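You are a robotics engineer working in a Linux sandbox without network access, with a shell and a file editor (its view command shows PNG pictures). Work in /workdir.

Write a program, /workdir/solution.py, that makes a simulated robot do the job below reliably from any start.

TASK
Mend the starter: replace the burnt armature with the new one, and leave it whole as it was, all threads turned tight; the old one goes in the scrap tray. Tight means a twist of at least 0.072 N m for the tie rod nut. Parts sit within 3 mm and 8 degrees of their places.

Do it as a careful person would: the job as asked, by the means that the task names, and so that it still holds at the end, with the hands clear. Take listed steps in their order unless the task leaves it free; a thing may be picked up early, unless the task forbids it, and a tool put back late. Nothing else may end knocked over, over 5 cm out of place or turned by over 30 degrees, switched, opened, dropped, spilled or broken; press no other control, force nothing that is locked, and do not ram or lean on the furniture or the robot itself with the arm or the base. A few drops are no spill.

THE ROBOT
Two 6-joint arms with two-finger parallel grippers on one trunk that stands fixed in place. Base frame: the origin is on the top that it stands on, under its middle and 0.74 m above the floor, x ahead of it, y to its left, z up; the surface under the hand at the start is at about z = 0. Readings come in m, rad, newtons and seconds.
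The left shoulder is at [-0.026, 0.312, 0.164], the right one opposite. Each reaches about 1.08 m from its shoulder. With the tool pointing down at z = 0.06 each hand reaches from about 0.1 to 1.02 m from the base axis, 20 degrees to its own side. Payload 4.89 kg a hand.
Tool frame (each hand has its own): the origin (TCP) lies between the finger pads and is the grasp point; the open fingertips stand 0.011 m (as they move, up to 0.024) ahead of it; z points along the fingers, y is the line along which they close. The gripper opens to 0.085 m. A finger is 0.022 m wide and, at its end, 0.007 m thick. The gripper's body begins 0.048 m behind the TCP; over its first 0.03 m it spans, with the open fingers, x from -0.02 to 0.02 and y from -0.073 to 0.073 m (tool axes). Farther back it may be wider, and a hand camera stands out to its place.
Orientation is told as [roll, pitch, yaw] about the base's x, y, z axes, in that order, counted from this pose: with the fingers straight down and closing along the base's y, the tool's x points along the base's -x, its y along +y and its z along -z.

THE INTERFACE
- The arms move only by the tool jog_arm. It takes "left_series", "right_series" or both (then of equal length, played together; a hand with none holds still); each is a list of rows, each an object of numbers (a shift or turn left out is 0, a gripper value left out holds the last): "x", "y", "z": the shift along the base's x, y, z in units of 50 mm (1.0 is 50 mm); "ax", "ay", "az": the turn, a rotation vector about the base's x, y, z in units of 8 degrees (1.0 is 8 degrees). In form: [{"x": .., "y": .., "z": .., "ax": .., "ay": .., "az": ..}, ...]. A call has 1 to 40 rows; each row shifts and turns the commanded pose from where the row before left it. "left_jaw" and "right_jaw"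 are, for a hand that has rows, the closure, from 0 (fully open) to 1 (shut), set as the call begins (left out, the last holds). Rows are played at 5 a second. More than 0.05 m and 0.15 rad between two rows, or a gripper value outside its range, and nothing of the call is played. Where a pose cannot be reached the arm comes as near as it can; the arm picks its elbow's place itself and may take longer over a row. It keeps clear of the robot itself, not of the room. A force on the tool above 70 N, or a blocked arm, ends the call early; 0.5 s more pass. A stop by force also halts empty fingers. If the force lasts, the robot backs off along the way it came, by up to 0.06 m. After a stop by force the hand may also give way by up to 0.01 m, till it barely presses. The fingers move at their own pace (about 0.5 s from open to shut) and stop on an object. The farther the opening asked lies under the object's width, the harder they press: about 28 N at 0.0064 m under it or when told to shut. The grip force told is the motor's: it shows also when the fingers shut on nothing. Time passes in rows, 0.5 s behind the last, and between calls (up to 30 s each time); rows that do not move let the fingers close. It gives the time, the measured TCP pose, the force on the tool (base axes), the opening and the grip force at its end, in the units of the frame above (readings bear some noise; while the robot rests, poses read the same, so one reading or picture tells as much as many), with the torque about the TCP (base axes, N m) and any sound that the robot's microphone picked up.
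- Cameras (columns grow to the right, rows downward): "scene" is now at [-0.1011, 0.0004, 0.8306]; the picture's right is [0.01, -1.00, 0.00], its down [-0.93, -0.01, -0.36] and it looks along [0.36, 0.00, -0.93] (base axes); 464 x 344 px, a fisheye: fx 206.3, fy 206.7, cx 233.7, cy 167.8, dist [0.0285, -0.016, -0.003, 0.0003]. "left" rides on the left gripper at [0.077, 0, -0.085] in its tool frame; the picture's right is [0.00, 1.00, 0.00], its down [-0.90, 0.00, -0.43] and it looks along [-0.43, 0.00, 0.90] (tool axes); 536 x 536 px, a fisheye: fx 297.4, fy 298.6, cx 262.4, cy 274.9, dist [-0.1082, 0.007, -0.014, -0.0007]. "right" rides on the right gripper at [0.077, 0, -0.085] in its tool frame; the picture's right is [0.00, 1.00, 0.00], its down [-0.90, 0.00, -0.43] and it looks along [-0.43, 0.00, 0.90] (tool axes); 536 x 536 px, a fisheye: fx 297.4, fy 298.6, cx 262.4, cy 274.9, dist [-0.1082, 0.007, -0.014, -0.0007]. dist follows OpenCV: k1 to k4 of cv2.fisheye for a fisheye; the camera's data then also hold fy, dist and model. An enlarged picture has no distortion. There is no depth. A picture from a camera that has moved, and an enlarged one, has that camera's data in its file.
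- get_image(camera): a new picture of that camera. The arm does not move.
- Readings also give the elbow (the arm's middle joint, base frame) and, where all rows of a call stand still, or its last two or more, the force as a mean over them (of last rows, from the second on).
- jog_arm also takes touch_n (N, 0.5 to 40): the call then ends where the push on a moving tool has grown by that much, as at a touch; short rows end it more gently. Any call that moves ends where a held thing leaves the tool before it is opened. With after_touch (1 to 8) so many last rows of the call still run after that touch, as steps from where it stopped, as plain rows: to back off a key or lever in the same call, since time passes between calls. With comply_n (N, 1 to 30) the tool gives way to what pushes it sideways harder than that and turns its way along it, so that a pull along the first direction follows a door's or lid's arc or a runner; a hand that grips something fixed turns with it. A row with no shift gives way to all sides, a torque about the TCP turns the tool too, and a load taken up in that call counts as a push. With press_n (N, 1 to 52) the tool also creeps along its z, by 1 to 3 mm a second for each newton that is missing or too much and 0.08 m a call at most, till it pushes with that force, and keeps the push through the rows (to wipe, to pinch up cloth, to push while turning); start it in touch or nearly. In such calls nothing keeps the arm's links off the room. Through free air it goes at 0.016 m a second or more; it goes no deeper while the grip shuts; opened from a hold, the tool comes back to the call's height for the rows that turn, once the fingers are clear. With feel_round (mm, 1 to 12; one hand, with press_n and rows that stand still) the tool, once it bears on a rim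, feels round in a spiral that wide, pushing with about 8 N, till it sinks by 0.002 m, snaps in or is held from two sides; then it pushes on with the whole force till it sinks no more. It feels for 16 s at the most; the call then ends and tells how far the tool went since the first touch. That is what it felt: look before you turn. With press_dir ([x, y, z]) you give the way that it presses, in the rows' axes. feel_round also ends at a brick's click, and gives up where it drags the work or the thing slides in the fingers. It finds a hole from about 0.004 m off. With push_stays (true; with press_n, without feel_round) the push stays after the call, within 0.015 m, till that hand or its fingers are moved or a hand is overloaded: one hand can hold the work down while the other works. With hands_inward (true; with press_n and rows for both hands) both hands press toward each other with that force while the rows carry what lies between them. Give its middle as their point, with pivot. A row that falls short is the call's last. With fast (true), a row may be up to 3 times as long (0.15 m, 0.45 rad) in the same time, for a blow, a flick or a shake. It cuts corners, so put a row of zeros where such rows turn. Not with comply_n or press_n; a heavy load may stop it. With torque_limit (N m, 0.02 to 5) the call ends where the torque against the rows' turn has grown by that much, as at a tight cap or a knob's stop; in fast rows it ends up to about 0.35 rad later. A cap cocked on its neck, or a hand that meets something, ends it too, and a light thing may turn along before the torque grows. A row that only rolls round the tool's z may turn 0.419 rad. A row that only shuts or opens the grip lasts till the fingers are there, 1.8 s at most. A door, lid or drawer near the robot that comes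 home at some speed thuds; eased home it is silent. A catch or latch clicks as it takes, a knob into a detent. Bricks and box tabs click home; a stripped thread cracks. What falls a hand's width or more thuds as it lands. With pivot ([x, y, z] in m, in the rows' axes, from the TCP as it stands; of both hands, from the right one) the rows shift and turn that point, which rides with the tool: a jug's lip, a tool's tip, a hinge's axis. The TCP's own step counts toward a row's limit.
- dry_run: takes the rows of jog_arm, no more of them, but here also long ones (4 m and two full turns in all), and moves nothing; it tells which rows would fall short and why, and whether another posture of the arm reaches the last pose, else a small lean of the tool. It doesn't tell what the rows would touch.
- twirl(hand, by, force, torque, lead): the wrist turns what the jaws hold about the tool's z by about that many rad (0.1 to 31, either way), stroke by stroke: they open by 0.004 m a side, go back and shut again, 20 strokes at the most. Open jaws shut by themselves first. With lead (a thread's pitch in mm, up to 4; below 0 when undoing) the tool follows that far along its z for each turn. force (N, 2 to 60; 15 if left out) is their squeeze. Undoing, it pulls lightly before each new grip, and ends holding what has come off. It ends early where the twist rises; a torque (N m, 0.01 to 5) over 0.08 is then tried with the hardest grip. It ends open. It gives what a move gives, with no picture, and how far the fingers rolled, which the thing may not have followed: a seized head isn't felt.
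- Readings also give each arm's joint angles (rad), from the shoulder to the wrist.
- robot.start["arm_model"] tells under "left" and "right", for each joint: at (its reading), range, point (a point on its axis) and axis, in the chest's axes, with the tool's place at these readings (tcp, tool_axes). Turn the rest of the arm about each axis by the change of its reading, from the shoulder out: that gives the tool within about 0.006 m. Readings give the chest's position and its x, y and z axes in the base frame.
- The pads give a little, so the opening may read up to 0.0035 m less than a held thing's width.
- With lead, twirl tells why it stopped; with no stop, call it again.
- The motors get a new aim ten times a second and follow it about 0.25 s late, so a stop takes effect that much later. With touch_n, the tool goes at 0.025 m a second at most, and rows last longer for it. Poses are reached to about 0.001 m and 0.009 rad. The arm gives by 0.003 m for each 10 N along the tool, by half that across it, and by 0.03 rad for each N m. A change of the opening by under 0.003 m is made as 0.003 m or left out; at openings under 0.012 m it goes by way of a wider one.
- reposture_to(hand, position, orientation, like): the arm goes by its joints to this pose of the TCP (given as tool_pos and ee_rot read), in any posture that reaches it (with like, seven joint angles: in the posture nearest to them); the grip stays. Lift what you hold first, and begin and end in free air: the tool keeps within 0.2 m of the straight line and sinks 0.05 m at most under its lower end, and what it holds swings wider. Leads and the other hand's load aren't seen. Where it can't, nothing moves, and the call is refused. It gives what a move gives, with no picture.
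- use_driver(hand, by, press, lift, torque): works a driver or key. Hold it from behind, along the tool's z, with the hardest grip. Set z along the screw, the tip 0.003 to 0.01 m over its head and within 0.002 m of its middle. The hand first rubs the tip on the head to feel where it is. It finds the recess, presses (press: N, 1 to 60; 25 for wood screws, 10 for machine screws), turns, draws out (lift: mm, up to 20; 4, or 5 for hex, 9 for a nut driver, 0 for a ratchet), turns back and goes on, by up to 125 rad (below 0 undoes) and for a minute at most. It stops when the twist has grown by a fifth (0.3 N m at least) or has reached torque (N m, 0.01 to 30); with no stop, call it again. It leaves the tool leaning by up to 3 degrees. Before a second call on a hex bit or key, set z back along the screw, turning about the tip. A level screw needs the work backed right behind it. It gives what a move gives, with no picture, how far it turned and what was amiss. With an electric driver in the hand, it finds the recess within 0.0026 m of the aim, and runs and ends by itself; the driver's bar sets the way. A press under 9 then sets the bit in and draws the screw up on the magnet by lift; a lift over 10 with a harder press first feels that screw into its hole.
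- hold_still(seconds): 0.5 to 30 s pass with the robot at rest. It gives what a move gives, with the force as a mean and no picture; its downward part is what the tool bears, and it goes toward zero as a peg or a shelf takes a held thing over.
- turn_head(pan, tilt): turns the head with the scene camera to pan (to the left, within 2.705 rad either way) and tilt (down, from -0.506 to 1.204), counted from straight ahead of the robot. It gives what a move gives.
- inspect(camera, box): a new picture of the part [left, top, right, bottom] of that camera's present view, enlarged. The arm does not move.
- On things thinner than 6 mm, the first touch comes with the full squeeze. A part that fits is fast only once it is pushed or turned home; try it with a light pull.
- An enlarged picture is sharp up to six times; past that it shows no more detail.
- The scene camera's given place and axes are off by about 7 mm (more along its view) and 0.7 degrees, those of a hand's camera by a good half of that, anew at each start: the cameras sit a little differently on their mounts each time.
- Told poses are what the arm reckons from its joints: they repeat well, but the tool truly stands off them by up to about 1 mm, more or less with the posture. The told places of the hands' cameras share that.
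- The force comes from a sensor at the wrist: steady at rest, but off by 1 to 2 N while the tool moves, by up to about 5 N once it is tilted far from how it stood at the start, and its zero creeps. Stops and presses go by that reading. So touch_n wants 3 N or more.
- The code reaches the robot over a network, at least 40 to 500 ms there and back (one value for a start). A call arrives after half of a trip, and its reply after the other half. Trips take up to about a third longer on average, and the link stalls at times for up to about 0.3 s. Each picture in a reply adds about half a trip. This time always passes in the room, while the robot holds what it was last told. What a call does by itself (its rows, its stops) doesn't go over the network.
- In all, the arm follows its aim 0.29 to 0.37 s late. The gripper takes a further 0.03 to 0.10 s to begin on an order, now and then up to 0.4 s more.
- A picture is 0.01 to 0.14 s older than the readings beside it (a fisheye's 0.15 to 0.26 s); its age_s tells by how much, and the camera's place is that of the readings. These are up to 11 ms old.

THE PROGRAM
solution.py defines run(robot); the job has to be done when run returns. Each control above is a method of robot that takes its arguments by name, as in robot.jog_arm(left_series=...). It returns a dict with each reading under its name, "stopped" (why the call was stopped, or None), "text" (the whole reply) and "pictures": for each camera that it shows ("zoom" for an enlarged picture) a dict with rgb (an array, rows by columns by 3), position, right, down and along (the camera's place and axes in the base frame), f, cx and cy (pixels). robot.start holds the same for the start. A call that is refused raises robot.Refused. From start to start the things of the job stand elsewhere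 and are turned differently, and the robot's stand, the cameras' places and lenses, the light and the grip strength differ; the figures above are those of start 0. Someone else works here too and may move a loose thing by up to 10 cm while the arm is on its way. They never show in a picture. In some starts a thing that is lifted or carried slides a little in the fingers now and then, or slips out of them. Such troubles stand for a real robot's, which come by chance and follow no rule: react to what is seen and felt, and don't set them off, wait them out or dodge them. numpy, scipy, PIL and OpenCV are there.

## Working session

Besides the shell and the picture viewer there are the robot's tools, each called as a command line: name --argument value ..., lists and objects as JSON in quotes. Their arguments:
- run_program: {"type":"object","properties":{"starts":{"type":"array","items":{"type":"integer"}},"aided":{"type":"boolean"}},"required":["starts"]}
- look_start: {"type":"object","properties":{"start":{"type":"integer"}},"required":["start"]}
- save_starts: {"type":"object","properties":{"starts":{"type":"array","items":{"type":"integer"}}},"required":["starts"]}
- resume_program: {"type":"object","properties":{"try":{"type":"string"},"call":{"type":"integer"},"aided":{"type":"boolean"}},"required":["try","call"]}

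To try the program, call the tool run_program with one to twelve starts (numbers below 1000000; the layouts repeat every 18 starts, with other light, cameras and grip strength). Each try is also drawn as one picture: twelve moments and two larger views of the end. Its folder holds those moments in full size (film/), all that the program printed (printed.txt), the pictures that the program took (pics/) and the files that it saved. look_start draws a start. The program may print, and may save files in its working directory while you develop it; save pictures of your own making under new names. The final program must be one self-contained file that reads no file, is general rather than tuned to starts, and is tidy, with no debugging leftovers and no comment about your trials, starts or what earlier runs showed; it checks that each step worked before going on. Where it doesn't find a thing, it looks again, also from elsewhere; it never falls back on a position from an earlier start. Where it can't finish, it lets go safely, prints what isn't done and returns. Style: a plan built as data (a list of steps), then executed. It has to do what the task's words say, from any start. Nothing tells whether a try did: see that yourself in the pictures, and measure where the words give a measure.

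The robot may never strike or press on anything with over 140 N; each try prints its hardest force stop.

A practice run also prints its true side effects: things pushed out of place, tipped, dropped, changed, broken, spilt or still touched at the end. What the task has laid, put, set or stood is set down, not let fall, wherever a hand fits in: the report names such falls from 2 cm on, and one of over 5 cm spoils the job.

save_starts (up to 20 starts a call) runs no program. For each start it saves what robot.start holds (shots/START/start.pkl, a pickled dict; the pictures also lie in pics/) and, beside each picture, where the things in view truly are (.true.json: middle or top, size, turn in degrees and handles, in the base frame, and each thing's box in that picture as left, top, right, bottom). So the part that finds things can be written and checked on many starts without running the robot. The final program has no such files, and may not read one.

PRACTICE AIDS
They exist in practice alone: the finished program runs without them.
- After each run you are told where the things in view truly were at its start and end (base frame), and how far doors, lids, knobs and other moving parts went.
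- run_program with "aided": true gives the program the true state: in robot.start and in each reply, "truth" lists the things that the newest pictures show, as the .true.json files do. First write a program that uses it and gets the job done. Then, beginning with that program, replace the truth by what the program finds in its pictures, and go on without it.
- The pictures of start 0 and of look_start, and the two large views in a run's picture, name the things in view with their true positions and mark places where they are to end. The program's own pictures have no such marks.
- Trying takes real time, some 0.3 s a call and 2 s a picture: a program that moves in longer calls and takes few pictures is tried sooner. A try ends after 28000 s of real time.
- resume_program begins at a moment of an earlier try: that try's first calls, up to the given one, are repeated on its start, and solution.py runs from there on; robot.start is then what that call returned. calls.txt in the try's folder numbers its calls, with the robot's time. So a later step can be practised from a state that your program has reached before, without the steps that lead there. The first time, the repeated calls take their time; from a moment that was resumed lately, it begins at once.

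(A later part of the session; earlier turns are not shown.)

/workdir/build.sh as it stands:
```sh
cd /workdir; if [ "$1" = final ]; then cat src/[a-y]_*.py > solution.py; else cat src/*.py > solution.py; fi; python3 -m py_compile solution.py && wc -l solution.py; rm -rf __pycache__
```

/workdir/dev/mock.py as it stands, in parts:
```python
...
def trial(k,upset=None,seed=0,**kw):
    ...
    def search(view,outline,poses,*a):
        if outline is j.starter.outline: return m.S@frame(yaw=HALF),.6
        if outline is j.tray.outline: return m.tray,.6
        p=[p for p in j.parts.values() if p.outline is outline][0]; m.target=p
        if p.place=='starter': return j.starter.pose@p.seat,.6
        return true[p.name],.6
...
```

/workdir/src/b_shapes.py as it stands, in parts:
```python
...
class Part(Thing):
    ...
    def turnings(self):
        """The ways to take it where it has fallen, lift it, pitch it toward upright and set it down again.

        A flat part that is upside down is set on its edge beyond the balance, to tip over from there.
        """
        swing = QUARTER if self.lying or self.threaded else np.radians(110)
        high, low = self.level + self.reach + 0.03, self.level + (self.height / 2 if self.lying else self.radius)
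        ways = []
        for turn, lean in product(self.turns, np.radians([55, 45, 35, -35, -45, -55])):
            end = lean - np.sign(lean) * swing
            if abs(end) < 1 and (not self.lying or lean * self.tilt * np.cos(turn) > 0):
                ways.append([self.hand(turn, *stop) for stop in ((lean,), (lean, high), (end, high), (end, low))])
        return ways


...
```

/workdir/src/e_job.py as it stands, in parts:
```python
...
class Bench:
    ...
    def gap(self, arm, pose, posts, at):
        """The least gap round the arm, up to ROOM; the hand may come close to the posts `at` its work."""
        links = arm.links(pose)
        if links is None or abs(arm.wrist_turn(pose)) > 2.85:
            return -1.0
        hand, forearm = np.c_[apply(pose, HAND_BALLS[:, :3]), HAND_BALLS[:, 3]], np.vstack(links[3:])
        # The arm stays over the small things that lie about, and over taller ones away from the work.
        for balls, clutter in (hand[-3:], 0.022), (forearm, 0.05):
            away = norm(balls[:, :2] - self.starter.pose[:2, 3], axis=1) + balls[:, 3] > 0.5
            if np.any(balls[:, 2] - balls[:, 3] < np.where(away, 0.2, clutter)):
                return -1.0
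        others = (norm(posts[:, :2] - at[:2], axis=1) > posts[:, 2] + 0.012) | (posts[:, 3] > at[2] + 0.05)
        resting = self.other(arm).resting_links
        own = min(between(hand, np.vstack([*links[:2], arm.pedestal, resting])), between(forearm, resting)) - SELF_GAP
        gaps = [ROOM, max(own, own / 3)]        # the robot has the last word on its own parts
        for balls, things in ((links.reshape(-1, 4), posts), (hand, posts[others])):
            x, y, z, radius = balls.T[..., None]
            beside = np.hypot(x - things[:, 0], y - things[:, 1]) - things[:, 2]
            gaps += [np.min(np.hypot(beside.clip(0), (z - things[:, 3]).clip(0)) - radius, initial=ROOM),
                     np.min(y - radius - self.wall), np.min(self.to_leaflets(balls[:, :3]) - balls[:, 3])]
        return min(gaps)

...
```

```bash
cd /workdir; sed -n '330,418p' runs/018_start0/log.txt | grep -v "search\|hold_still\|inspect" | cut -c1-210 | tail -22; grep -h "PROBE" runs/018_start[78]/log.txt
```

```text
   TRUE brush plate [0.299, -0.045] y-48.0 l0 z0.158
#306 t824 line_up<descend<put_down jog_arm series=1 [299.1 -45.7 181.6 y-48.0 l0.3] F[-0.1, 0.0, -1.2] Mz0.0 w0.0556 g17.1
   TRUE brush plate [0.299, -0.045] y-48.0 l0 z0.156
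#307 t832 descend<put_down<set_aside jog_arm series=35,ouch_n=5.0 [299.6 -45.8 45.4 y-48.0 l0.2] F[-0.1, 0.1, -0.4] Mz0.01 w0.0556 g16.3
   TRUE brush plate [0.299, -0.046] y-48.0 l0 z0.02
#308 t837 lower<put_down<set_aside jog_arm series=36,ouch_n=5.0 [299.5 -45.5 25.2 y-48.0 l0.2] F[0.2, 0.2, 0.5] Mz-0.01 w0.0556 g16.2 STOP stopped in row 23 (left hand): the force on the tool changed by as much
   TRUE brush plate [0.299, -0.045] y-48.0 l0 z0.0
#309 t839 jaws<release<put_down<set_aside jog_arm series=3,ft_jaw=0.181 [299.5 -45.5 25.1 y-48.0 l0.2] F[0.2, 0.3, -0.1] Mz-0.01 w0.0699 g0.0
#310 t843 release<put_down<set_aside jog_arm series=16 [299.1 -45.8 180.6 y-48.0 l0.2] F[0.1, 0.4, -0.2] Mz-0.02 w0.0699 g0.0
#312 t845 travel<look<examine jog_arm series=3 [353.3 -105.2 185.4 y-48.1 l0.3] F[-0.2, -0.1, -0.5] Mz-0.02 w0.0699 g0.1
   refine brush plate [299.5 -45.6 0.0 y131.9 l0.0]  
=== STEP upset1 ['brush plate']
   refine brush plate [299.5 -45.6 0.0 y132.0 l0.0]  
#319 t854 travel<_upset<step jog_arm series=15,ft_jaw=0.106 [287.9 -58.0 181.3 y-138.1 l65.1] F[-0.2, -1.7, -1.7] Mz0.07 w0.0759 g0.0
#320 t855 travel<_upset<step jog_arm series=4 [287.0 -56.3 55.5 y-137.9 l65.2] F[-0.5, -1.6, -1.4] Mz0.05 w0.0759 g0.0
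#322 t857 line_up<straddle<_upset jog_arm series=1 [287.0 -56.3 55.7 y-138.0 l65.1] F[-0.3, -1.5, -1.1] Mz0.04 w0.0759 g0.1
#323 t858 line_up<straddle<_upset jog_arm series=1 [286.5 -57.2 55.7 y-138.1 l65.1] F[-0.4, -1.3, -1.7] Mz0.04 w0.0759 g0.2
#324 t859 line_up<straddle<_upset jog_arm series=1 [286.5 -57.2 55.8 y-138.0 l65.1] F[-0.4, -1.3, -1.4] Mz0.03 w0.0759 g0.0
#325 t862 straddle<_upset<step jog_arm series=12,ouch_n=5 [288.1 -57.3 35.6 y-138.1 l64.9] F[-0.1, -1.2, -2.0] Mz0.03 w0.0759 g0.0 STOP stopped in row 9 (left hand): the force on the tool changed by as much as 
PROBE trouble the fingers met something on their way to the brush plate
#327 t865 jaws<recover<step jog_arm series=3,ft_jaw=0.0 [288.1 -57.1 35.8 y-138.1 l64.9] F[-0.4, -1.5, -1.7] Mz0.06 w0.0853 g0.1
#328 t869 recover<step jog_arm series=15 [287.2 -56.6 181.1 y-138.0 l64.9] F[-0.5, -1.5, -1.7] Mz0.01 w0.0853 g0.1
PROBE cramped
PROBE result first nut [240.1 -132.0 9.0 y-65.9 l180.0]
PROBE hover
PROBE cramped
PROBE result second nut [204.3 -108.1 16.0 y-45.3 l0.0]
PROBE hover
PROBE cramped
PROBE result end cover [130.1 -93.4 -3.0 y112.5 l0.0]
PROBE hover
PROBE trouble the jaws missed the brush plate
PROBE cramped
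PROBE result first nut [251.4 -275.3 13.0 y-91.6 l0.0]
PROBE hover
PROBE cramped
PROBE result second nut [372.8 -46.7 4.0 y-52.4 l0.0]
PROBE hover
PROBE result end cover [175.0 -155.9 24.0 y115.6 l180.0]
PROBE hover
PROBE cramped
PROBE result brush plate [192.2 -262.6 3.0 y112.4 l0.0]
PROBE hover
```

```bash
cd /workdir; sed -i 's/if p.outline is outline\]/if p.outline is outline or p.profile is outline]/' dev/mock.py; sed -i 's/np.radians(\[55, 45, 35, -35, -45, -55\])/np.radians([60, 55, 45, 35, -35, -45, -55])/' src/b_shapes.py; sed -i 's/(hand\[-3:\], 0.022)/(hand[-3:], 0.015)/' src/e_job.py; bash build.sh; (UPSET=1 timeout 560 bash /tmp/runmock.sh 2>&1 | tail -40 | cut -c1-250); pkill -f mock.py; true
```

```text
1503 solution.py
0 OK left real sim 1964 cpu 37 lean 60 tray room 20.0 lean 30-0 newMl newTl bruTl endMl endTl firMl firTl secTl  {('fit', 'new armature'): ('left', np.float64(-0.015), array([ 0.19, -0.2 ,  0.07]))}
1 OK left real sim 2098 cpu 50 lean 60 tray room 20.0 lean 30-0 newMl newTl bruMl bruTl endTl firMl firTl secMl secTl  {('fit', 'new armature'): ('left', np.float64(-0.014), array([ 0.09, -0.22,  0.07]))}
2 OK left real sim 2023 cpu 36 lean 60 tray room 20.0 lean 30-0 newMl newTl bruTl endMl endTl firMl firTl secMl secTl  {('fit', 'new armature'): ('left', np.float64(-0.014), array([ 0.22, -0.01,  0.07])), ('fit', 'brush plate'): ('left', np.float64(0
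3 OK left real sim 2137 cpu 41 lean 60 tray room 20.0 lean 30-0 newTl bruMl bruTl endMl endTl firMl firTl secMl secTl  {('fit', 'new armature'): ('left', np.float64(-0.015), array([ 0.26, -0.08,  0.07]))}
4 OK left real sim 2193 cpu 48 lean 60 tray room 17.7 lean 42-24 bruMl bruTl endMl endTl firMl firTl secTl  {('fit', 'brush plate'): ('left', np.float64(-0.001), array([ 0.05, -0.19,  0.11])), ('run_down', 'first nut'): ('left', np.float64(0.0), arra
5 OK right real sim 2232 cpu 49 lean 60 tray room 20.0 lean 30-0 newMr newTr bruMr bruTr endMr endTr firMr firTr secMr secTr ['starter motor leaflet'] {('fit', 'new armature'): ('right', np.float64(-0.014), array([ 0.18, -0.17,  0.07]))}
6 OK left real sim 2089 cpu 36 lean 60 tray room 20.0 lean 30-0 newTl bruMl bruTl endMl endTl firMl firTl secTl  {('fit', 'new armature'): ('left', np.float64(-0.015), array([ 0.29, -0.1 ,  0.07]))}
7 OK left real sim 2018 cpu 28 lean 60 tray room 20.0 lean 30-0 newMl newTl bruTl endMl endTl firMl firTl secMl secTl  {('fit', 'new armature'): ('left', np.float64(-0.014), array([ 0.07, -0.18,  0.07])), ('fit', 'brush plate'): ('left', np.float64(-
8 OK left real sim 2085 cpu 29 lean 60 tray room 20.0 lean 30-0 newTl bruMl bruTl endTl firMl firTl secTl  {('fit', 'new armature'): ('left', np.float64(-0.014), array([ 0.35, -0.14,  0.07])), ('fit', 'end cover'): ('left', np.float64(-0.007), array(
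9 OK left real sim 1903 cpu 36 lean 60 tray room 20.0 lean 30-0 newMl newTl bruTl endTl firMl firTl secTl ['scrap tray'] {('fit', 'new armature'): ('left', np.float64(-0.014), array([ 0.17, -0.07,  0.07])), ('fit', 'end cover'): ('left', np.float64(-
10 OK left real sim 2273 cpu 60 lean 60 tray room 20.0 lean 42-24 newMl newTl bruMl bruTl endMl endTl firMl firTl secTl  {('fit', 'new armature'): ('left', np.float64(-0.015), array([ 0.04, -0.18,  0.07])), ('run_down', 'first nut'): ('left', np.floa
11 OK left real sim 2328 cpu 51 lean 60 tray room 11.5 lean 42-24 newTl bruMl bruTl endMl endTl firMl firTl secMl secTl  {('fit', 'new armature'): ('left', np.float64(-0.014), array([ 0.16, -0.16,  0.07])), ('fit', 'end cover'): ('left', np.float64(-
12 OK left real sim 2079 cpu 38 lean 60 tray room 20.0 lean 30-0 newTl bruMl bruTl endMl endTl firMl firTl secTl  {('fit', 'new armature'): ('left', np.float64(-0.014), array([ 0.12, -0.18,  0.07]))}
13 OK left real sim 2025 cpu 41 lean 60 tray room 20.0 lean 30-0 newTl bruMl bruTl endTl firMl firTl secTl  {('fit', 'new armature'): ('left', np.float64(-0.014), array([ 0.37, -0.09,  0.07]))}
14 OK left real sim 2128 cpu 38 lean 60 tray room 20.0 lean 30-0 newMl newTl bruMl bruTl endMl endTl firMl firTl secTl  {('fit', 'new armature'): ('left', np.float64(-0.014), array([ 0.19, -0.18,  0.07])), ('run_down', 'first nut'): ('left', np.float
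15 OK left real sim 2253 cpu 39 lean 60 tray room 20.0 lean 30-12 newMl newTl bruMl bruTl endMl endTl firMl firTl secTl  {('fit', 'new armature'): ('left', np.float64(-0.014), array([ 0.1 , -0.13,  0.07]))}
16 OK right real sim 2237 cpu 40 lean 60 tray room 20.0 lean 30-0 newMr newTr bruMr bruTr endMr endTr firMr firTr secMr secTr ['starter motor leaflet'] {('fit', 'new armature'): ('right', np.float64(-0.015), array([ 0.28, -0.27,  0.07]))}
17 OK left real sim 2064 cpu 35 lean 60 tray room 20.0 lean 30-0 newTl bruMl bruTl endMl endTl firMl firTl secTl  {('fit', 'new armature'): ('left', np.float64(-0.014), array([ 0.37, -0.26,  0.07])), ('run_down', 'first nut'): ('left', np.float64(-0.
```

```bash
cd /workdir; bash build.sh; cat dev/probe_upset.py >> solution.py; python3 -m py_compile solution.py; rm -rf __pycache__
```

```text
1503 solution.py
```

run_program --starts '[2,7,13,10,16,3]' --aided true

```text
start 2: the program ran to its end; ended at 2524 s after 1150 calls; force stops 0; side effects: none; picture: runs/019_start2/film.png
truly, at the start (base frame, m): new armature middle [0.477, -0.193, 0.054], turned 134.0 degrees; brush plate middle [0.355, -0.235, 0.099], turned -90.0 degrees; end cover middle [0.355, -0.235, 0.118], turned -90.0 degrees; tie rod nut middle [0.355, -0.196, 0.134], turned -90.0 degrees; tie rod nut middle [0.355, -0.274, 0.134], turned -90.0 degrees; scrap top [0.412, -0.407, 0.004], turned -84.0 degrees; starter motor leaflet middle [0.63, -0.181, 0.133], turned -92.0 degrees; armature stand middle [0.44, -0.04, 0.015], turned -90.0 degrees; starter case middle [0.355, -0.235, 0.071], turned -90.0 degrees; scrap tray middle [0.412, -0.407, 0.02], turned -84.0 degrees; thrust collar middle [0.46, 0.115, 0.022], turned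 -90.0 degrees; black gear middle [0.377, 0.135, 0.019], turned -90.0 degrees; thrust collar middle [0.46, 0.177, 0.022], turned -90.0 degrees
truly, at the end (base frame, m): new armature middle [0.355, -0.234, 0.067], turned 88.0 degrees; brush plate middle [0.354, -0.235, 0.099], turned -91.0 degrees; end cover middle [0.354, -0.234, 0.118], turned -91.0 degrees; tie rod nut middle [0.355, -0.196, 0.134], turned 131.0 degrees; tie rod nut middle [0.354, -0.274, 0.134], turned 89.0 degrees; burnt armature middle [0.415, -0.393, 0.024], turned -7.0 degrees; scrap top [0.412, -0.408, 0.004], turned -84.0 degrees; black gear middle [0.377, 0.135, 0.019], turned -90.0 degrees; shaft nut middle [0.28, 0.145, 0.018], turned -90.0 degrees; small splined gear middle [0.37, 0.23, 0.019], turned -90.0 degrees; thrust collar middle [0.46, 0.177, 0.022], turned -90.0 degrees; thrust collar middle [0.46, 0.115, 0.022], turned -90.0 degrees; seal sleeve middle [0.28, 0.225, 0.017], turned -90.0 degrees; bronze bush middle [0.455, 0.238, 0.02], turned -90.0 degrees; gearbox mainshaft middle [0.365, 0.35, 0.104], turned -90.0 degrees; armature stand middle [0.44, -0.04, 0.015], turned -90.0 degrees
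remove: the left arm was stopped: stopped in row 18 (left hand): the held thing left the tool; the commanded pose is now the measured one
fit: the brush plate has left the jaws
run_down: the first nut has fallen over
run_down: the left arm was stopped: stopped in row 6 (left hand): the held thing left the tool; the commanded pose is now the measured one
The starter is mended and the burnt armature is in the scrap tray.

start 7: the program ran to its end; ended at 2262 s after 1479 calls; force stops 0; side effects: none; picture: runs/019_start7/film.png
truly, at the start (base frame, m): new armature middle [0.141, -0.236, 0.054], turned 138.0 degrees; brush plate middle [0.255, -0.235, 0.099], turned -90.0 degrees; end cover middle [0.255, -0.235, 0.118], turned -90.0 degrees; tie rod nut middle [0.255, -0.196, 0.134], turned -90.0 degrees; tie rod nut middle [0.255, -0.274, 0.134], turned -90.0 degrees; scrap top [0.281, -0.397, 0.004], turned -91.0 degrees; armature stand middle [0.34, -0.04, 0.015], turned -90.0 degrees; starter motor leaflet middle [0.532, -0.254, 0.133], turned -88.0 degrees; thrust collar middle [0.36, 0.115, 0.022], turned -90.0 degrees; starter case middle [0.255, -0.235, 0.071], turned -90.0 degrees; black gear middle [0.277, 0.135, 0.019], turned -90.0 degrees; thrust collar middle [0.36, 0.177, 0.022], turned -90.0 degrees; scrap tray middle [0.281, -0.397, 0.02], turned -91.0 degrees; shaft nut middle [0.18, 0.145, 0.018], turned -90.0 degrees; bronze bush middle [0.355, 0.238, 0.02], turned -90.0 degrees
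truly, at the end (base frame, m): new armature middle [0.254, -0.235, 0.067], turned 99.0 degrees; brush plate middle [0.254, -0.235, 0.099], turned -90.0 degrees; end cover middle [0.254, -0.234, 0.118], turned -90.0 degrees; tie rod nut middle [0.254, -0.195, 0.134], turned -95.0 degrees; tie rod nut middle [0.254, -0.273, 0.134], turned -96.0 degrees; burnt armature middle [0.285, -0.384, 0.023], turned -174.0 degrees; scrap top [0.281, -0.397, 0.004], turned -91.0 degrees; thrust collar middle [0.36, 0.177, 0.022], turned -90.0 degrees; thrust collar middle [0.36, 0.115, 0.022], turned -90.0 degrees; black gear middle [0.277, 0.135, 0.019], turned -90.0 degrees; bronze bush middle [0.355, 0.238, 0.02], turned -90.0 degrees; small splined gear middle [0.27, 0.23, 0.019], turned -90.0 degrees; shaft nut middle [0.18, 0.145, 0.018], turned -90.0 degrees; gearbox mainshaft middle [0.265, 0.35, 0.104], turned -90.0 degrees; mainshaft leaflet middle [0.559, 0.35, 0.133], turned -90.0 degrees; seal sleeve middle [0.18, 0.225, 0.017], turned -90.0 degrees
remove: the left arm finds no bare spot for the brush plate
run_down: the first nut has fallen over
The starter is mended and the burnt armature is in the scrap tray.

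start 13: the program ran to its end; ended at 2675 s after 1255 calls; force stops 0; side effects: none; picture: runs/019_start13/film.png
truly, at the start (base frame, m): new armature middle [0.352, -0.102, 0.054], turned -136.0 degrees; brush plate middle [0.355, -0.235, 0.099], turned -90.0 degrees; end cover middle [0.355, -0.235, 0.118], turned -90.0 degrees; tie rod nut middle [0.355, -0.196, 0.134], turned -90.0 degrees; tie rod nut middle [0.355, -0.274, 0.134], turned -90.0 degrees; scrap top [0.434, -0.422, 0.004], turned -83.0 degrees; starter case middle [0.355, -0.235, 0.071], turned -90.0 degrees; scrap tray middle [0.434, -0.422, 0.02], turned -83.0 degrees; starter motor leaflet middle [0.623, -0.275, 0.133], turned -90.0 degrees; armature stand middle [0.44, -0.04, 0.015], turned -90.0 degrees; thrust collar middle [0.46, 0.115, 0.022], turned -90.0 degrees; black gear middle [0.377, 0.135, 0.019], turned -90.0 degrees; thrust collar middle [0.46, 0.177, 0.022], turned -90.0 degrees
truly, at the end (base frame, m): new armature middle [0.354, -0.235, 0.067], turned 179.0 degrees; brush plate middle [0.354, -0.235, 0.099], turned -91.0 degrees; end cover middle [0.354, -0.234, 0.118], turned 89.0 degrees; tie rod nut middle [0.355, -0.196, 0.134], turned 65.0 degrees; tie rod nut middle [0.354, -0.274, 0.134], turned 100.0 degrees; burnt armature middle [0.432, -0.411, 0.024], turned 6.0 degrees; scrap top [0.434, -0.423, 0.004], turned -83.0 degrees; black gear middle [0.377, 0.135, 0.019], turned -90.0 degrees; shaft nut middle [0.28, 0.145, 0.018], turned -90.0 degrees; small splined gear middle [0.37, 0.23, 0.019], turned -90.0 degrees; thrust collar middle [0.46, 0.177, 0.022], turned -90.0 degrees; thrust collar middle [0.46, 0.115, 0.022],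 turned -90.0 degrees; seal sleeve middle [0.28, 0.225, 0.017], turned -90.0 degrees; bronze bush middle [0.455, 0.238, 0.02], turned -90.0 degrees; gearbox mainshaft middle [0.365, 0.35, 0.104], turned -90.0 degrees; armature stand middle [0.44, -0.04, 0.015], turned -90.0 degrees
remove: the brush plate has left the jaws
fit: the brush plate has left the jaws
fit: the brush plate has left the jaws
fit: the end cover has left the jaws
fit: the end cover has left the jaws
run_down: the first nut has fallen over
The starter is mended and the burnt armature is in the scrap tray.

start 10: the program ran to its end; ended at 1732 s after 801 calls; force stops 0; side effects: none; picture: runs/019_start10/film.png
truly, at the start (base frame, m): new armature middle [0.278, -0.266, 0.054], turned 175.0 degrees; brush plate middle [0.255, -0.385, 0.099], turned -90.0 degrees; end cover middle [0.255, -0.385, 0.118], turned -90.0 degrees; tie rod nut middle [0.255, -0.346, 0.134], turned -90.0 degrees; tie rod nut middle [0.255, -0.424, 0.134], turned -90.0 degrees; scrap top [0.307, -0.565, 0.004], turned -101.0 degrees; scrap tray middle [0.307, -0.565, 0.02], turned -101.0 degrees; starter motor leaflet middle [0.554, -0.338, 0.133], turned -95.0 degrees; thrust collar middle [0.36, -0.035, 0.022], turned -90.0 degrees; thrust collar middle [0.36, 0.027, 0.022], turned -90.0 degrees; starter case middle [0.255, -0.385, 0.071], turned -90.0 degrees; armature stand middle [0.34, -0.19, 0.015], turned -90.0 degrees; black gear middle [0.277, -0.015, 0.019], turned -90.0 degrees; bronze bush middle [0.355, 0.088, 0.02], turned -90.0 degrees; mainshaft leaflet middle [0.559, 0.2, 0.133], turned -90.0 degrees; small splined gear middle [0.27, 0.08, 0.019], turned -90.0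 degrees
truly, at the end (base frame, m): new armature middle [0.255, -0.385, 0.067], turned 174.0 degrees; brush plate middle [0.255, -0.385, 0.099], turned -91.0 degrees; end cover middle [0.255, -0.384, 0.118], turned -91.0 degrees; tie rod nut middle [0.255, -0.346, 0.134], turned -127.0 degrees; tie rod nut middle [0.255, -0.424, 0.134], turned -139.0 degrees; burnt armature middle [0.312, -0.55, 0.023], turned 148.0 degrees; scrap top [0.307, -0.566, 0.004], turned -101.0 degrees; gearbox mainshaft middle [0.265, 0.2, 0.104], turned -90.0 degrees; mainshaft leaflet middle [0.559, 0.2, 0.133], turned -90.0 degrees; bronze bush middle [0.355, 0.088, 0.02], turned -90.0 degrees; small splined gear middle [0.27, 0.08, 0.019], turned -90.0 degrees; thrust collar middle [0.36, 0.027, 0.022], turned -90.0 degrees; double sliding gear middle [0.27, 0.32, 0.029], turned -90.0 degrees; thrust collar middle [0.36, -0.035, 0.022], turned -90.0 degrees; black gear middle [0.277, -0.015, 0.019], turned -90.0 degrees; seal sleeve middle [0.18, 0.075, 0.017], turned -90.0 degrees
The starter is mended and the burnt armature is in the scrap tray.

start 16: the program ran to its end; ended at 889 s after 338 calls; force stops 0; side effects: none; picture: runs/019_start16/film.png
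truly, at the start (base frame, m): new armature middle [0.307, -0.309, 0.054], turned -8.0 degrees; brush plate middle [0.305, -0.435, 0.099], turned -90.0 degrees; end cover middle [0.305, -0.435, 0.118], turned -90.0 degrees; tie rod nut middle [0.305, -0.396, 0.134], turned -90.0 degrees; scrap top [0.318, -0.61, 0.004], turned -98.0 degrees; thrust collar middle [0.41, -0.023, 0.022], turned -90.0 degrees; bronze bush middle [0.405, 0.038, 0.02], turned -90.0 degrees; thrust collar middle [0.41, -0.085, 0.022], turned -90.0 degrees; mainshaft leaflet middle [0.609, 0.15, 0.133], turned -90.0 degrees; black gear middle [0.327, -0.065, 0.019], turned -90.0 degrees; small splined gear middle [0.32, 0.03, 0.019], turned -90.0 degrees; gearbox mainshaft middle [0.315, 0.15, 0.104], turned -90.0 degrees; scrap tray middle [0.318, -0.61, 0.02], turned -98.0 degrees; seal sleeve middle [0.23, 0.025, 0.017], turned -90.0 degrees; shaft nut middle [0.23, -0.055, 0.018], turned -90.0 degrees; armature stand middle [0.39, -0.24, 0.015], turned -90.0 degrees
truly, at the end (base frame, m): new armature middle [0.307, -0.309, 0.054], turned -8.0 degrees; brush plate middle [0.305, -0.435, 0.099], turned -90.0 degrees; end cover middle [0.305, -0.435, 0.119], turned -90.0 degrees; tie rod nut middle [0.276, -0.172, 0.006], turned 126.0 degrees; scrap top [0.318, -0.61, 0.004], turned -98.0 degrees; gearbox mainshaft middle [0.315, 0.15, 0.104], turned -90.0 degrees; double sliding gear middle [0.32, 0.27, 0.029], turned -90.0 degrees; bronze bush middle [0.405, 0.038, 0.02], turned -90.0 degrees; small splined gear middle [0.32, 0.03, 0.019], turned -90.0 degrees; mainshaft leaflet middle [0.609, 0.15, 0.133], turned -90.0 degrees; thrust collar middle [0.41, -0.023, 0.022], turned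 -90.0 degrees; seal sleeve middle [0.23, 0.025, 0.017], turned -90.0 degrees; black gear middle [0.327, -0.065, 0.019], turned -90.0 degrees; large golden gear middle [0.327, 0.365, 0.019], turned -90.0 degrees; thrust collar middle [0.41, -0.085, 0.022], turned -90.0 degrees; shaft nut middle [0.23, -0.055, 0.018], turned -90.0 degrees
remove: the right arm finds no bare spot for the end cover
remove: the starter does not show clearly enough to set up the camera
remove: the starter does not show clearly enough to set up the camera
remove: the starter does not show clearly enough to set up the camera
remove: the starter does not show clearly enough to set up the camera
remove: the starter does not show clearly enough to set up the camera
remove: the starter does not show clearly enough to set up the camera
remove: the starter does not show clearly enough to set up the camera
Not done: remove end cover; upset end cover; remove brush plate; upset brush plate; scrap burnt armature; fit new armature; fit brush plate; fit end cover; run_down first nut; run_down second nut; tighten first nut; tighten second nut; withdraw

start 3: the program ran to its end; ended at 1660 s after 800 calls; force stops 0; side effects: none; picture: runs/019_start3/film.png
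truly, at the start (base frame, m): new armature middle [0.246, -0.083, 0.054], turned -14.0 degrees; brush plate middle [0.305, -0.235, 0.099], turned -90.0 degrees; end cover middle [0.305, -0.235, 0.118], turned -90.0 degrees; tie rod nut middle [0.305, -0.196, 0.134], turned -90.0 degrees; tie rod nut middle [0.305, -0.274, 0.134], turned -90.0 degrees; scrap top [0.371, -0.419, 0.004], turned -99.0 degrees; starter motor leaflet middle [0.586, -0.26, 0.133], turned -87.0 degrees; starter case middle [0.305, -0.235, 0.071], turned -90.0 degrees; scrap tray middle [0.371, -0.419, 0.02], turned -99.0 degrees; armature stand middle [0.39, -0.04, 0.015], turned -90.0 degrees; thrust collar middle [0.41, 0.115, 0.022], turned -90.0 degrees; thrust collar middle [0.41, 0.177, 0.022], turned -90.0 degrees; black gear middle [0.327, 0.135, 0.019], turned -90.0 degrees
truly, at the end (base frame, m): new armature middle [0.305, -0.234, 0.067], turned -56.0 degrees; brush plate middle [0.305, -0.235, 0.099], turned -90.0 degrees; end cover middle [0.305, -0.234, 0.118], turned -91.0 degrees; tie rod nut middle [0.305, -0.195, 0.134], turned 152.0 degrees; tie rod nut middle [0.305, -0.273, 0.134], turned 131.0 degrees; burnt armature middle [0.376, -0.406, 0.024], turned -8.0 degrees; scrap top [0.371, -0.419, 0.004], turned -99.0 degrees; black gear middle [0.327, 0.135, 0.019], turned -90.0 degrees; thrust collar middle [0.41, 0.177, 0.022], turned -90.0 degrees; thrust collar middle [0.41, 0.115, 0.022], turned -90.0 degrees; small splined gear middle [0.32, 0.23, 0.019], turned -90.0 degrees; bronze bush middle [0.405, 0.238, 0.02], turned -90.0 degrees; shaft nut middle [0.23, 0.145, 0.018], turned -90.0 degrees; seal sleeve middle [0.23, 0.225, 0.017], turned -90.0 degrees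; gearbox mainshaft middle [0.315, 0.35, 0.104], turned -90.0 degrees; armature stand middle [0.39, -0.04, 0.015], turned -90.0 degrees
remove: the left arm was stopped: stopped in row 30 (left hand): the held thing left the tool; the commanded pose is now the measured one
fit: the end cover has left the jaws
run_down: the second nut is no longer there
The starter is mended and the burnt armature is in the scrap tray.
```

```bash
cd /workdir; for s in 2 7 13 10 16 3; do echo "--- $s"; grep -h "PROBE\|!!!" runs/019_start$s/log.txt | cut -c1-110; done; cat dev/brief.py | head -30
```

```text
--- 2
PROBE {'first nut': 2, 'end cover': 1}
PROBE result first nut [344.3 -98.8 0.0 y-135.3 l0.0]
PROBE result end cover [202.5 -116.4 24.0 y-145.9 l180.0]
!!! remove: the left arm was stopped: stopped in row 18 (left hand): the held thing left the tool; the command
!!! fit: the brush plate has left the jaws
!!! run_down: the first nut has fallen over
!!! run_down: the left arm was stopped: stopped in row 6 (left hand): the held thing left the tool; the comman
!!! The starter is mended and the burnt armature is in the scrap tray.
--- 7
PROBE {'first nut': 2, 'brush plate': 1}
PROBE result first nut [302.0 -107.3 0.0 y-54.6 l0.0]
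!!! remove: the left arm finds no bare spot for the brush plate
PROBE trouble the left arm has no room to take the brush plate
!!! run_down: the first nut has fallen over
!!! The starter is mended and the burnt armature is in the scrap tray.
--- 13
PROBE {'first nut': 2, 'end cover': 1}
PROBE result first nut [233.0 -226.4 0.0 y-86.1 l0.0]
PROBE trouble the left arm has no room to take the end cover
!!! remove: the brush plate has left the jaws
!!! fit: the brush plate has left the jaws
!!! fit: the brush plate has left the jaws
!!! fit: the end cover has left the jaws
!!! fit: the end cover has left the jaws
!!! run_down: the first nut has fallen over
!!! The starter is mended and the burnt armature is in the scrap tray.
--- 10
PROBE {'first nut': 2, 'brush plate': 1}
PROBE trouble the left arm has no room to take the first nut
PROBE trouble the left arm has no room to take the brush plate
!!! The starter is mended and the burnt armature is in the scrap tray.
--- 16
PROBE {'first nut': 2, 'end cover': 1}
PROBE result first nut [275.9 -170.9 0.0 y-12.7 l0.0]
!!! remove: the right arm finds no bare spot for the end cover
!!! remove: the starter does not show clearly enough to set up the camera
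!!! remove: the starter does not show clearly enough to set up the camera
!!! remove: the starter does not show clearly enough to set up the camera
!!! remove: the starter does not show clearly enough to set up the camera
!!! remove: the starter does not show clearly enough to set up the camera
!!! remove: the starter does not show clearly enough to set up the camera
!!! remove: the starter does not show clearly enough to set up the camera
!!! Not done: remove end cover; upset end cover; remove brush plate; upset brush plate; scrap burnt armature; 
--- 3
PROBE {'first nut': 2, 'brush plate': 1}
!!! remove: the left arm was stopped: stopped in row 30 (left hand): the held thing left the tool; the command
PROBE trouble the left arm has no room to take the first nut
PROBE trouble the left arm has no room to take the brush plate
!!! fit: the end cover has left the jaws
!!! run_down: the second nut is no longer there
!!! The starter is mended and the burnt armature is in the scrap tray.
# compact story of a run: steps, troubles, grasps, adopted poses, true poses after releases
import sys,re
run=sys.argv[1]; pat=sys.argv[2] if len(sys.argv)>2 else '.'
L=open(f'/workdir/runs/{run}/log.txt').read().split('\n'); on=False; out=[]; n=0; part=''
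for l in L:
    if l.startswith('=== STEP'):
        on=bool(re.search(pat,l)); m=re.search(r"\['(.*)'\]",l); part=m[1] if m else ''
        if on: out.append('\n'+l[9:].replace("'",''))
    if l.startswith('#'): n=int(l.split()[0][1:])
    if not on: continue
    key='tie rod nut' if 'nut' in part else part
    m=re.search(r'\[([-\d.]+) ([-\d.]+) ([-\d.]+) y([-\d.]+) l([\d.]+)\]',l)
    if l.startswith('!!!'): out.append('!'+l.split(': ',1)[-1][:40].replace('the ','')+'\n  ')
    elif 'PROBE' in l: out.append(l[:22])
    elif l.startswith('   refine '+part) and part: out.append('e%d(%.0f %.0f %.0f y%.0f l%.0f)'%(n,*map(float,m.groups())))
    elif 'jaws<grasp' in l: out.append('G(l%.0f w%.1f)'%(float(m[5]),1e3*float(re.search(r' w(\S+)',l)[1])))
    elif 'jaws<release' in l: out.append('REL(z%.0f l%.0f)'%(float(m[3]),float(m[5])))
    elif 'twirl' in l and '#' in l: out.append('tw')
    elif 'TRUE' in l and part:
        for t in re.findall(key+r' \[([-\d.]+), ([-\d.]+)\] y([-\d.]+) l(\d+) z([-\d.]+)',l):
            s='T(%.0f %.0f y%.0f l%s z%.0f)'%(1e3*float(t[0]),1e3*float(t[1]),float(t[2]),t[3],1e3*float(t[4]))
            if out[-1].startswith('T('): out.pop()
            out.append(s)
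print(run,' '.join(out))
```

```bash
cd /workdir; python3 dev/brief.py 019_start2 "upset|fit.*cover|run_down.*first"; python3 dev/brief.py 019_start7 "upset|run_down.*first"; python3 dev/brief.py 019_start13 "upset|plate|fit.*cover|run_down.*first"; grep -v "search\|hold_still" runs/019_start16/log.txt | awk '/finds no bare/{f=1} f' | head -40 | cut -c1-200
```

```text
019_start2 
upset [first nut] e109(336 -106 0 y-64 l0) e114(336 -106 0 y-49 l0) G(l45 w12.0) T(343 -106 y-79 l90 z2) REL(z25 l45) T(340 -100 y-72 l90 z-3) e139(346 -100 8 y-161 l90) e147(347 -100 8 y-162 l90) e155(316 -183 -0 y51 l0) e163(460 -104 8 y90 l90) e171(439 -3 0 y21 l0) e179(347 -100 8 y-164 l90) e187(334 -107 8 y17 l90) e192(346 -99 8 y-165 l90) G(l35 w14.0) T(344 -100 y-98 l178 z6) REL(z23 l55) T(344 -100 y-98 l180 z0) e212(344 -99 0 y-135 l0) PROBE result first nut 
upset [end cover] e302(240 -93 0 y-146 l0) e307(239 -94 0 y-146 l0) G(l60 w58.0) T(239 -94 y-146 l111 z-1) REL(z60 l50) T(202 -117 y-146 l180 z0) e327(202 -116 24 y-146 l180) PROBE result end cover 
upset [brush plate] 
fit [end cover] e513(202 -116 24 y-146 l180) e516(202 -116 24 y-146 l180) e519(202 -116 24 y-146 l180) e534(202 -116 24 y-146 l180) e539(202 -116 27 y-146 l180) G(l0 w55.5) T(276 -71 y-5 l180 z0) REL(z38 l0) e568(276 -70 27 y-6 l180) e571(276 -70 27 y-6 l180) e577(274 -71 27 y-3 l180) G(l60 w57.6) T(274 -71 y-177 l68 z-6) REL(z56 l50) T(220 -65 y170 l0 z0) e598(220 -64 -3 y-10 l0) e606(220 -64 -3 y-10 l0) e611(221 -65 0 y-11 l0) G(l0 w58.0) T(355 -235 y-89 l0 z105) REL(z134 l0) 
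run_down [first nut] e637(344 -99 0 y-150 l0) e645(344 -99 0 y-157 l0) e650(344 -99 12 y-128 l180) G(l0 w14.0) T(344 -99 y-98 l180 z160) !first nut has fallen over
   T(267 -247 y-21 l93 z-3) !left arm was stopped: stopped in row
   e678(316 -182 0 y5 l0) e686(265 -252 8 y76 l90) e694(271 -254 8 y70 l90) e702(395 -183 -0 y-55 l0) e710(416 -97 0 y79 l0) e718(341 -168 8 y-91 l90) e726(367 -140 8 y-180 l90) e730(266 -252 8 y78 l90) e734(265 -252 8 y75 l90) e742(268 -253 8 y73 l90) e750(315 -287 0 y88 l0) e758(268 -253 8 y73 l90) e766(395 -183 0 y118 l0) e774(315 -183 0 y117 l0) e782(105 -383 0 y78 l0) e790(435 -411 8 y171 l90) e794(266 -252 8 y74 l90) e799(266 -252 13 y76 l90) G(l30 w14.0) T(312 -107 y120 l93 z-3) REL(z33 l30) T(313 -107 y122 l93 z-3) e820(315 -102 8 y46 l90) e828(317 -103 8 y-141 l90) e836(316 -182 0 y49 l0) e844(396 -183 0 y49 l0) e852(318 -103 8 y-142 l90) e860(445 24 8 y90 l90) e872(316 -182 0 y9 l0) e876(317 -102 8 y-140 l90) e884(317 -102 8 y-142 l90) e889(317 -103 8 y-147 l90) G(l35 w13.6) T(309 -109 y-176 l3 z5) REL(z23 l55) T(311 -107 y-176 l0 z0) e911(311 -107 0 y43 l0) e919(311 -107 0 y21 l0) e924(311 -107 0 y6 l0) G(l0 w12.0) T(355 -196 y-151 l0 z134) REL(z160 l0) e945(355 -195 134 y91 l0) tw T(355 -196 y-148 l0 z131) e958(355 -195 131 y90 l0) tw T(355 -195 y-139 l0 z128) e972(355 -195 128 y103 l0) tw T(355 -195 y131 l0 z128) e986(355 -195 128 y70 l0)
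019_start7 
upset [first nut] e107(288 -107 0 y51 l0) e114(287 -107 0 y37 l0) G(l45 w12.0) T(292 -109 y66 l89 z2) REL(z25 l45) T(294 -103 y70 l90 z-3) e132(301 -103 8 y159 l90) e140(294 -182 0 y-73 l0) e148(315 -98 0 y10 l0) e156(293 -105 0 y-49 l0) e164(310 -94 8 y-180 l90) e172(214 -183 0 y-13 l0) e180(138 -234 0 y-104 l0) e185(300 -104 8 y156 l90) G(l45 w14.0) T(301 -105 y42 l177 z6) REL(z25 l45) T(303 -107 y46 l180 z0) e208(302 -107 0 y-55 l0) PROBE result first nut 
upset [end cover] 
upset [brush plate] e880(384 -152 0 y110 l0) PROBE trouble the left 
run_down [first nut] e1121(302 -107 0 y-62 l0) e1129(302 -107 0 y-62 l0) e1134(302 -107 12 y-83 l180) G(l0 w14.4) T(302 -107 y46 l179 z159) !first nut has fallen over
   T(252 -59 y138 l179 z0) REL(z25 l0) e1169(252 -59 12 y-46 l180) e1173(252 -59 12 y-24 l180) e1177(251 -59 12 y-10 l180) e1182(252 -59 12 y-39 l180) G(l45 w14.8) T(256 -63 y54 l90 z5) REL(z25 l45) T(256 -67 y69 l97 z-4) e1202(250 -64 8 y-32 l90) e1206(251 -64 8 y-32 l90) e1211(251 -65 8 y-32 l90) G(l45 w13.7) T(261 -70 y-9 l4 z4) REL(z25 l45) T(259 -70 y-12 l0 z0) e1230(259 -70 0 y-22 l0) e1238(259 -70 0 y-8 l0) e1243(259 -70 0 y-8 l0) G(l0 w12.0) T(255 -196 y-29 l0 z134) REL(z160 l0) e1273(254 -195 134 y91 l0) tw T(254 -195 y31 l0 z131) e1288(254 -195 131 y91 l0) tw T(254 -195 y91 l0 z128) e1305(253 -195 128 y91 l0) tw T(254 -195 y-95 l0 z128) e1323(254 -195 127 y84 l0)
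019_start13 
upset [first nut] e105(239 -214 0 y56 l0) e110(238 -215 0 y28 l0) G(l45 w12.0) T(238 -222 y-4 l90 z1) REL(z25 l45) T(235 -220 y-5 l98 z-1) e131(234 -225 8 y84 l90) e137(233 -226 8 y84 l90) G(l45 w14.8) T(233 -224 y-12 l172 z4) REL(z25 l45) T(233 -227 y-14 l180 z0) e158(233 -226 0 y-86 l0) PROBE result first nut 
upset [end cover] e262(192 -116 0 y118 l0) PROBE trouble the left 
remove [brush plate] G(l0 w55.6) T(225 -35 y38 l21 z-1) !brush plate has left jaws
   T(229 -32 y39 l0 z0) e297(229 -32 3 y-142 l0) 
upset [brush plate] 
fit [brush plate] e382(229 -32 3 y-142 l0) e390(229 -32 3 y-142 l0) e395(229 -32 0 y-142 l0) G(l10 w55.6) T(355 -236 y-89 l0 z116) !brush plate has left jaws
   T(301 -106 y-52 l0 z153) !brush plate has left jaws
   T(301 -106 y-52 l0 z0) REL(z29 l11) e442(301 -106 0 y127 l0) e450(302 -106 0 y129 l0) e455(301 -106 0 y129 l0) G(l10 w55.6) T(355 -234 y-90 l0 z93) REL(z119 l10) 
fit [end cover] e488(191 -116 -3 y117 l0) e496(191 -116 -3 y117 l0) e501(191 -117 0 y117 l0) G(l0 w58.0) T(88 -176 y-60 l179 z0) !end cover has left jaws
   T(87 -175 y-58 l180 z0) e527(87 -175 24 y121 l180) e530(86 -175 24 y122 l180) e533(86 -176 24 y123 l180) e537(86 -175 24 y123 l180) e542(86 -176 27 y122 l180) G(l0 w55.6) T(86 -175 y-58 l180 z0) !end cover has left jaws
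   e561(86 -175 24 y121 l180) e564(86 -176 24 y123 l180) e567(86 -175 24 y121 l180) e570(86 -176 24 y123 l180) e575(85 -176 27 y123 l180) G(l0 w55.6) T(299 -95 y38 l180 z0) REL(z38 l0) T(299 -94 y38 l180 z0) e601(299 -94 27 y-142 l180) e605(299 -94 27 y-142 l180) e610(300 -95 27 y-141 l180) G(l55 w56.4) T(300 -94 y-141 l70 z-5) REL(z57 l55) T(258 -129 y-139 l0 z0) e628(258 -129 -3 y-139 l0) e636(257 -129 -3 y-139 l0) e641(257 -130 0 y-140 l0) G(l0 w58.0) T(355 -235 y90 l0 z105) REL(z134 l0) 
run_down [first nut] e670(233 -226 0 y-65 l0) e678(233 -227 0 y-79 l0) e683(232 -227 12 y-108 l180) G(l0 w14.8) T(233 -227 y-13 l179 z160) !first nut has fallen over
   T(287 -130 y85 l180 z0) REL(z25 l0) e717(287 -130 12 y19 l180) e721(288 -130 12 y5 l180) e725(288 -130 12 y-24 l180) e730(288 -130 12 y-24 l180) G(l60 w14.8) T(294 -127 y126 l90 z0) REL(z26 l30) T(296 -130 y122 l93 z-3) e751(291 -134 8 y39 l90) e759(315 -183 0 y-4 l0) e767(291 -133 8 y37 l90) e775(396 -183 0 y56 l0) e783(439 -3 0 y26 l0) e795(396 -150 8 y162 l90) e799(291 -134 8 y37 l90) e807(292 -134 8 y38 l90) e815(395 -183 0 y47 l0) e823(316 -184 0 y57 l0) e831(444 -105 8 y91 l90) e839(292 -134 8 y38 l90) e852(292 -134 8 y39 l90) G(l55 w13.6) T(301 -126 y-164 l4 z5) REL(z26 l35) T(299 -127 y-162 l0 z0) e870(298 -127 0 y9 l0) e878(298 -128 0 y17 l0) e883(298 -128 0 y17 l0) G(l0 w12.0) T(355 -196 y150 l0 z134) REL(z161 l0) e909(355 -196 133 y90 l0) tw T(355 -196 y159 l0 z131) e929(355 -195 131 y97 l0) tw T(355 -195 y157 l0 z128) e944(355 -195 127 y97 l0) tw T(355 -195 y64 l0 z128) e965(355 -195 128 y61 l0)
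!!! remove: the right arm finds no bare spot for the end cover
#226 t688 jaws<recover jog_arm series=3,ht_jaw=0.576 [315.2 -171.1 185.2 y22.1 l0.3] F[-0.1, -0.9, -0.2] Mz-0.02 w0.0361 g0.1
#227 t689 recover jog_arm series=1 [315.3 -171.1 185.2 y22.1 l0.3] F[0.0, -0.9, -0.4] Mz-0.02 w0.0361 g0.2
#228 t691 use jog_arm series=3 [314.8 -171.1 277.2 y22.1 l0.1] F[0.4, -0.9, -0.3] Mz0.0 w0.0361 g0.0
#229 t694 use jog_arm series=11 [330.3 -329.4 649.8 y0.1 l0.1] F[0.4, -0.4, -1.0] Mz0.0 w0.0361 g0.2
#230 t696 use jog_arm series=8 [130.1 -120.4 689.9 y51.3 l0.4] F[0.3, -0.7, -0.4] Mz-0.01 w0.0361 g0.1
#232 t700 travel<look<calibrate jog_arm series=14 [305.7 -354.2 270.1 y89.9 l0.5] F[0.1, -0.3, -0.7] Mz-0.01 w0.0851 g0.0
#234 t0 picture<look<calibrate<use inspect camera=left,box=[140, 31, 380, 271]
#237 t711 travel<calibrate<use jog_arm series=37,ft_jaw=0.0 [224.0 -435.6 189.2 y-179.9 l0.3] F[-0.1, 0.1, -0.1] Mz0.0 w0.0851 g0.1
#239 t0 picture<calibrate<use inspect camera=left,box=[124, 8, 397, 281]
   refine starter [305.1 -433.6 -3.5 y90.1 l0.1]  
#240 t721 travel<calibrate<use jog_arm series=37,ft_jaw=0.0 [305.9 -354.2 188.9 y89.9 l0.3] F[-0.1, -0.5, -0.5] Mz-0.01 w0.0851 g0.0
#242 t0 picture<calibrate<use inspect camera=left,box=[137, 24, 387, 274]
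   refine starter [304.5 -434.7 -1.8 y90.0 l0.3]  
!!! remove: the starter does not show clearly enough to set up the camera
#244 t726 jaws<recover jog_arm series=3,ft_jaw=0.0 [305.8 -354.2 189.0 y89.8 l0.2] F[-0.1, -0.4, -0.3] Mz0.0 w0.0851 g0.1
#245 t727 recover jog_arm series=1 [305.8 -354.2 189.0 y89.8 l0.2] F[0.1, -0.4, -0.5] Mz0.0 w0.0851 g0.0
#247 t728 travel<look<calibrate jog_arm series=3 [304.4 -354.6 270.2 y89.8 l0.2] F[0.2, -0.4, -0.1] Mz-0.02 w0.0851 g0.1
#249 t0 picture<look<calibrate<use inspect camera=left,box=[140, 30, 380, 270]
#252 t739 travel<calibrate<use jog_arm series=37,ft_jaw=0.0 [223.2 -435.2 189.0 y-177.9 l0.3] F[0.4, 0.2, -0.4] Mz-0.01 w0.0851 g0.0
#253 t740 travel<calibrate<use jog_arm series=1 [225.3 -433.9 190.4 y179.9 l0.2] F[0.9, -0.3, -0.2] Mz0.0 w0.0851 g0.0
#255 t0 picture<calibrate<use inspect camera=left,box=[126, 10, 397, 281]
   refine starter [305.1 -433.3 -3.8 y90.2 l0.2]  
#256 t750 travel<calibrate<use jog_arm series=37,ft_jaw=0.0 [307.0 -356.4 190.0 y89.4 l0.2] F[0.8, -0.5, 0.1] Mz0.0 w0.0851 g0.1
#257 t751 travel<calibrate<use jog_arm series=1 [304.4 -354.7 190.1 y89.8 l0.3] F[1.1, 0.0, -0.8] Mz-0.01 w0.0851 g0.1
#259 t0 picture<calibrate<use inspect camera=left,box=[136, 26, 384, 274]
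   refine starter [304.7 -434.3 -1.8 y90.0 l0.2]  
!!! remove: the starter does not show clearly enough to set up the camera
#261 t756 jaws<recover jog_arm series=3,ft_jaw=0.0 [304.4 -354.6 190.0 y89.8 l0.3] F[1.0, -0.1, -0.7] Mz-0.01 w0.0851 g0.0
#262 t757 recover jog_arm series=1 [304.4 -354.6 190.0 y89.8 l0.3] F[1.2, 0.0, -0.7] Mz-0.01 w0.0851 g0.1
#264 t759 travel<look<calibrate jog_arm series=3 [305.1 -354.4 270.3 y90.3 l0.3] F[0.4, -0.2, -0.3] Mz-0.02 w0.0851 g0.0
#266 t0 picture<look<calibrate<use inspect camera=left,box=[142, 29, 382, 269]
#269 t770 travel<calibrate<use jog_arm series=37,ft_jaw=0.0 [223.7 -436.3 189.3 y-179.9 l0.2] F[0.5, -0.6, -0.1] Mz0.0 w0.0851 g0.0
#270 t771 travel<calibrate<use jog_arm series=1 [224.6 -433.6 189.4 y-179.8 l0.2] F[0.1, -0.7, 0.1] Mz-0.01 w0.0851 g0.1
#272 t0 picture<calibrate<use inspect camera=left,box=[127, 9, 399, 281]
   refine starter [304.9 -433.5 -3.3 y90.0 l0.1]  
#273 t781 travel<calibrate<use jog_arm series=37,ft_jaw=0.0 [306.0 -356.2 189.6 y89.6 l0.2] F[0.6, -0.3, -0.3] Mz-0.01 w0.0851 g0.1
#275 t0 picture<calibrate<use inspect camera=left,box=[136, 27, 387, 278]
   refine starter [304.8 -434.6 -1.3 y90.0 l0.3]  
!!! remove: the starter does not show clearly enough to set up the camera
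```

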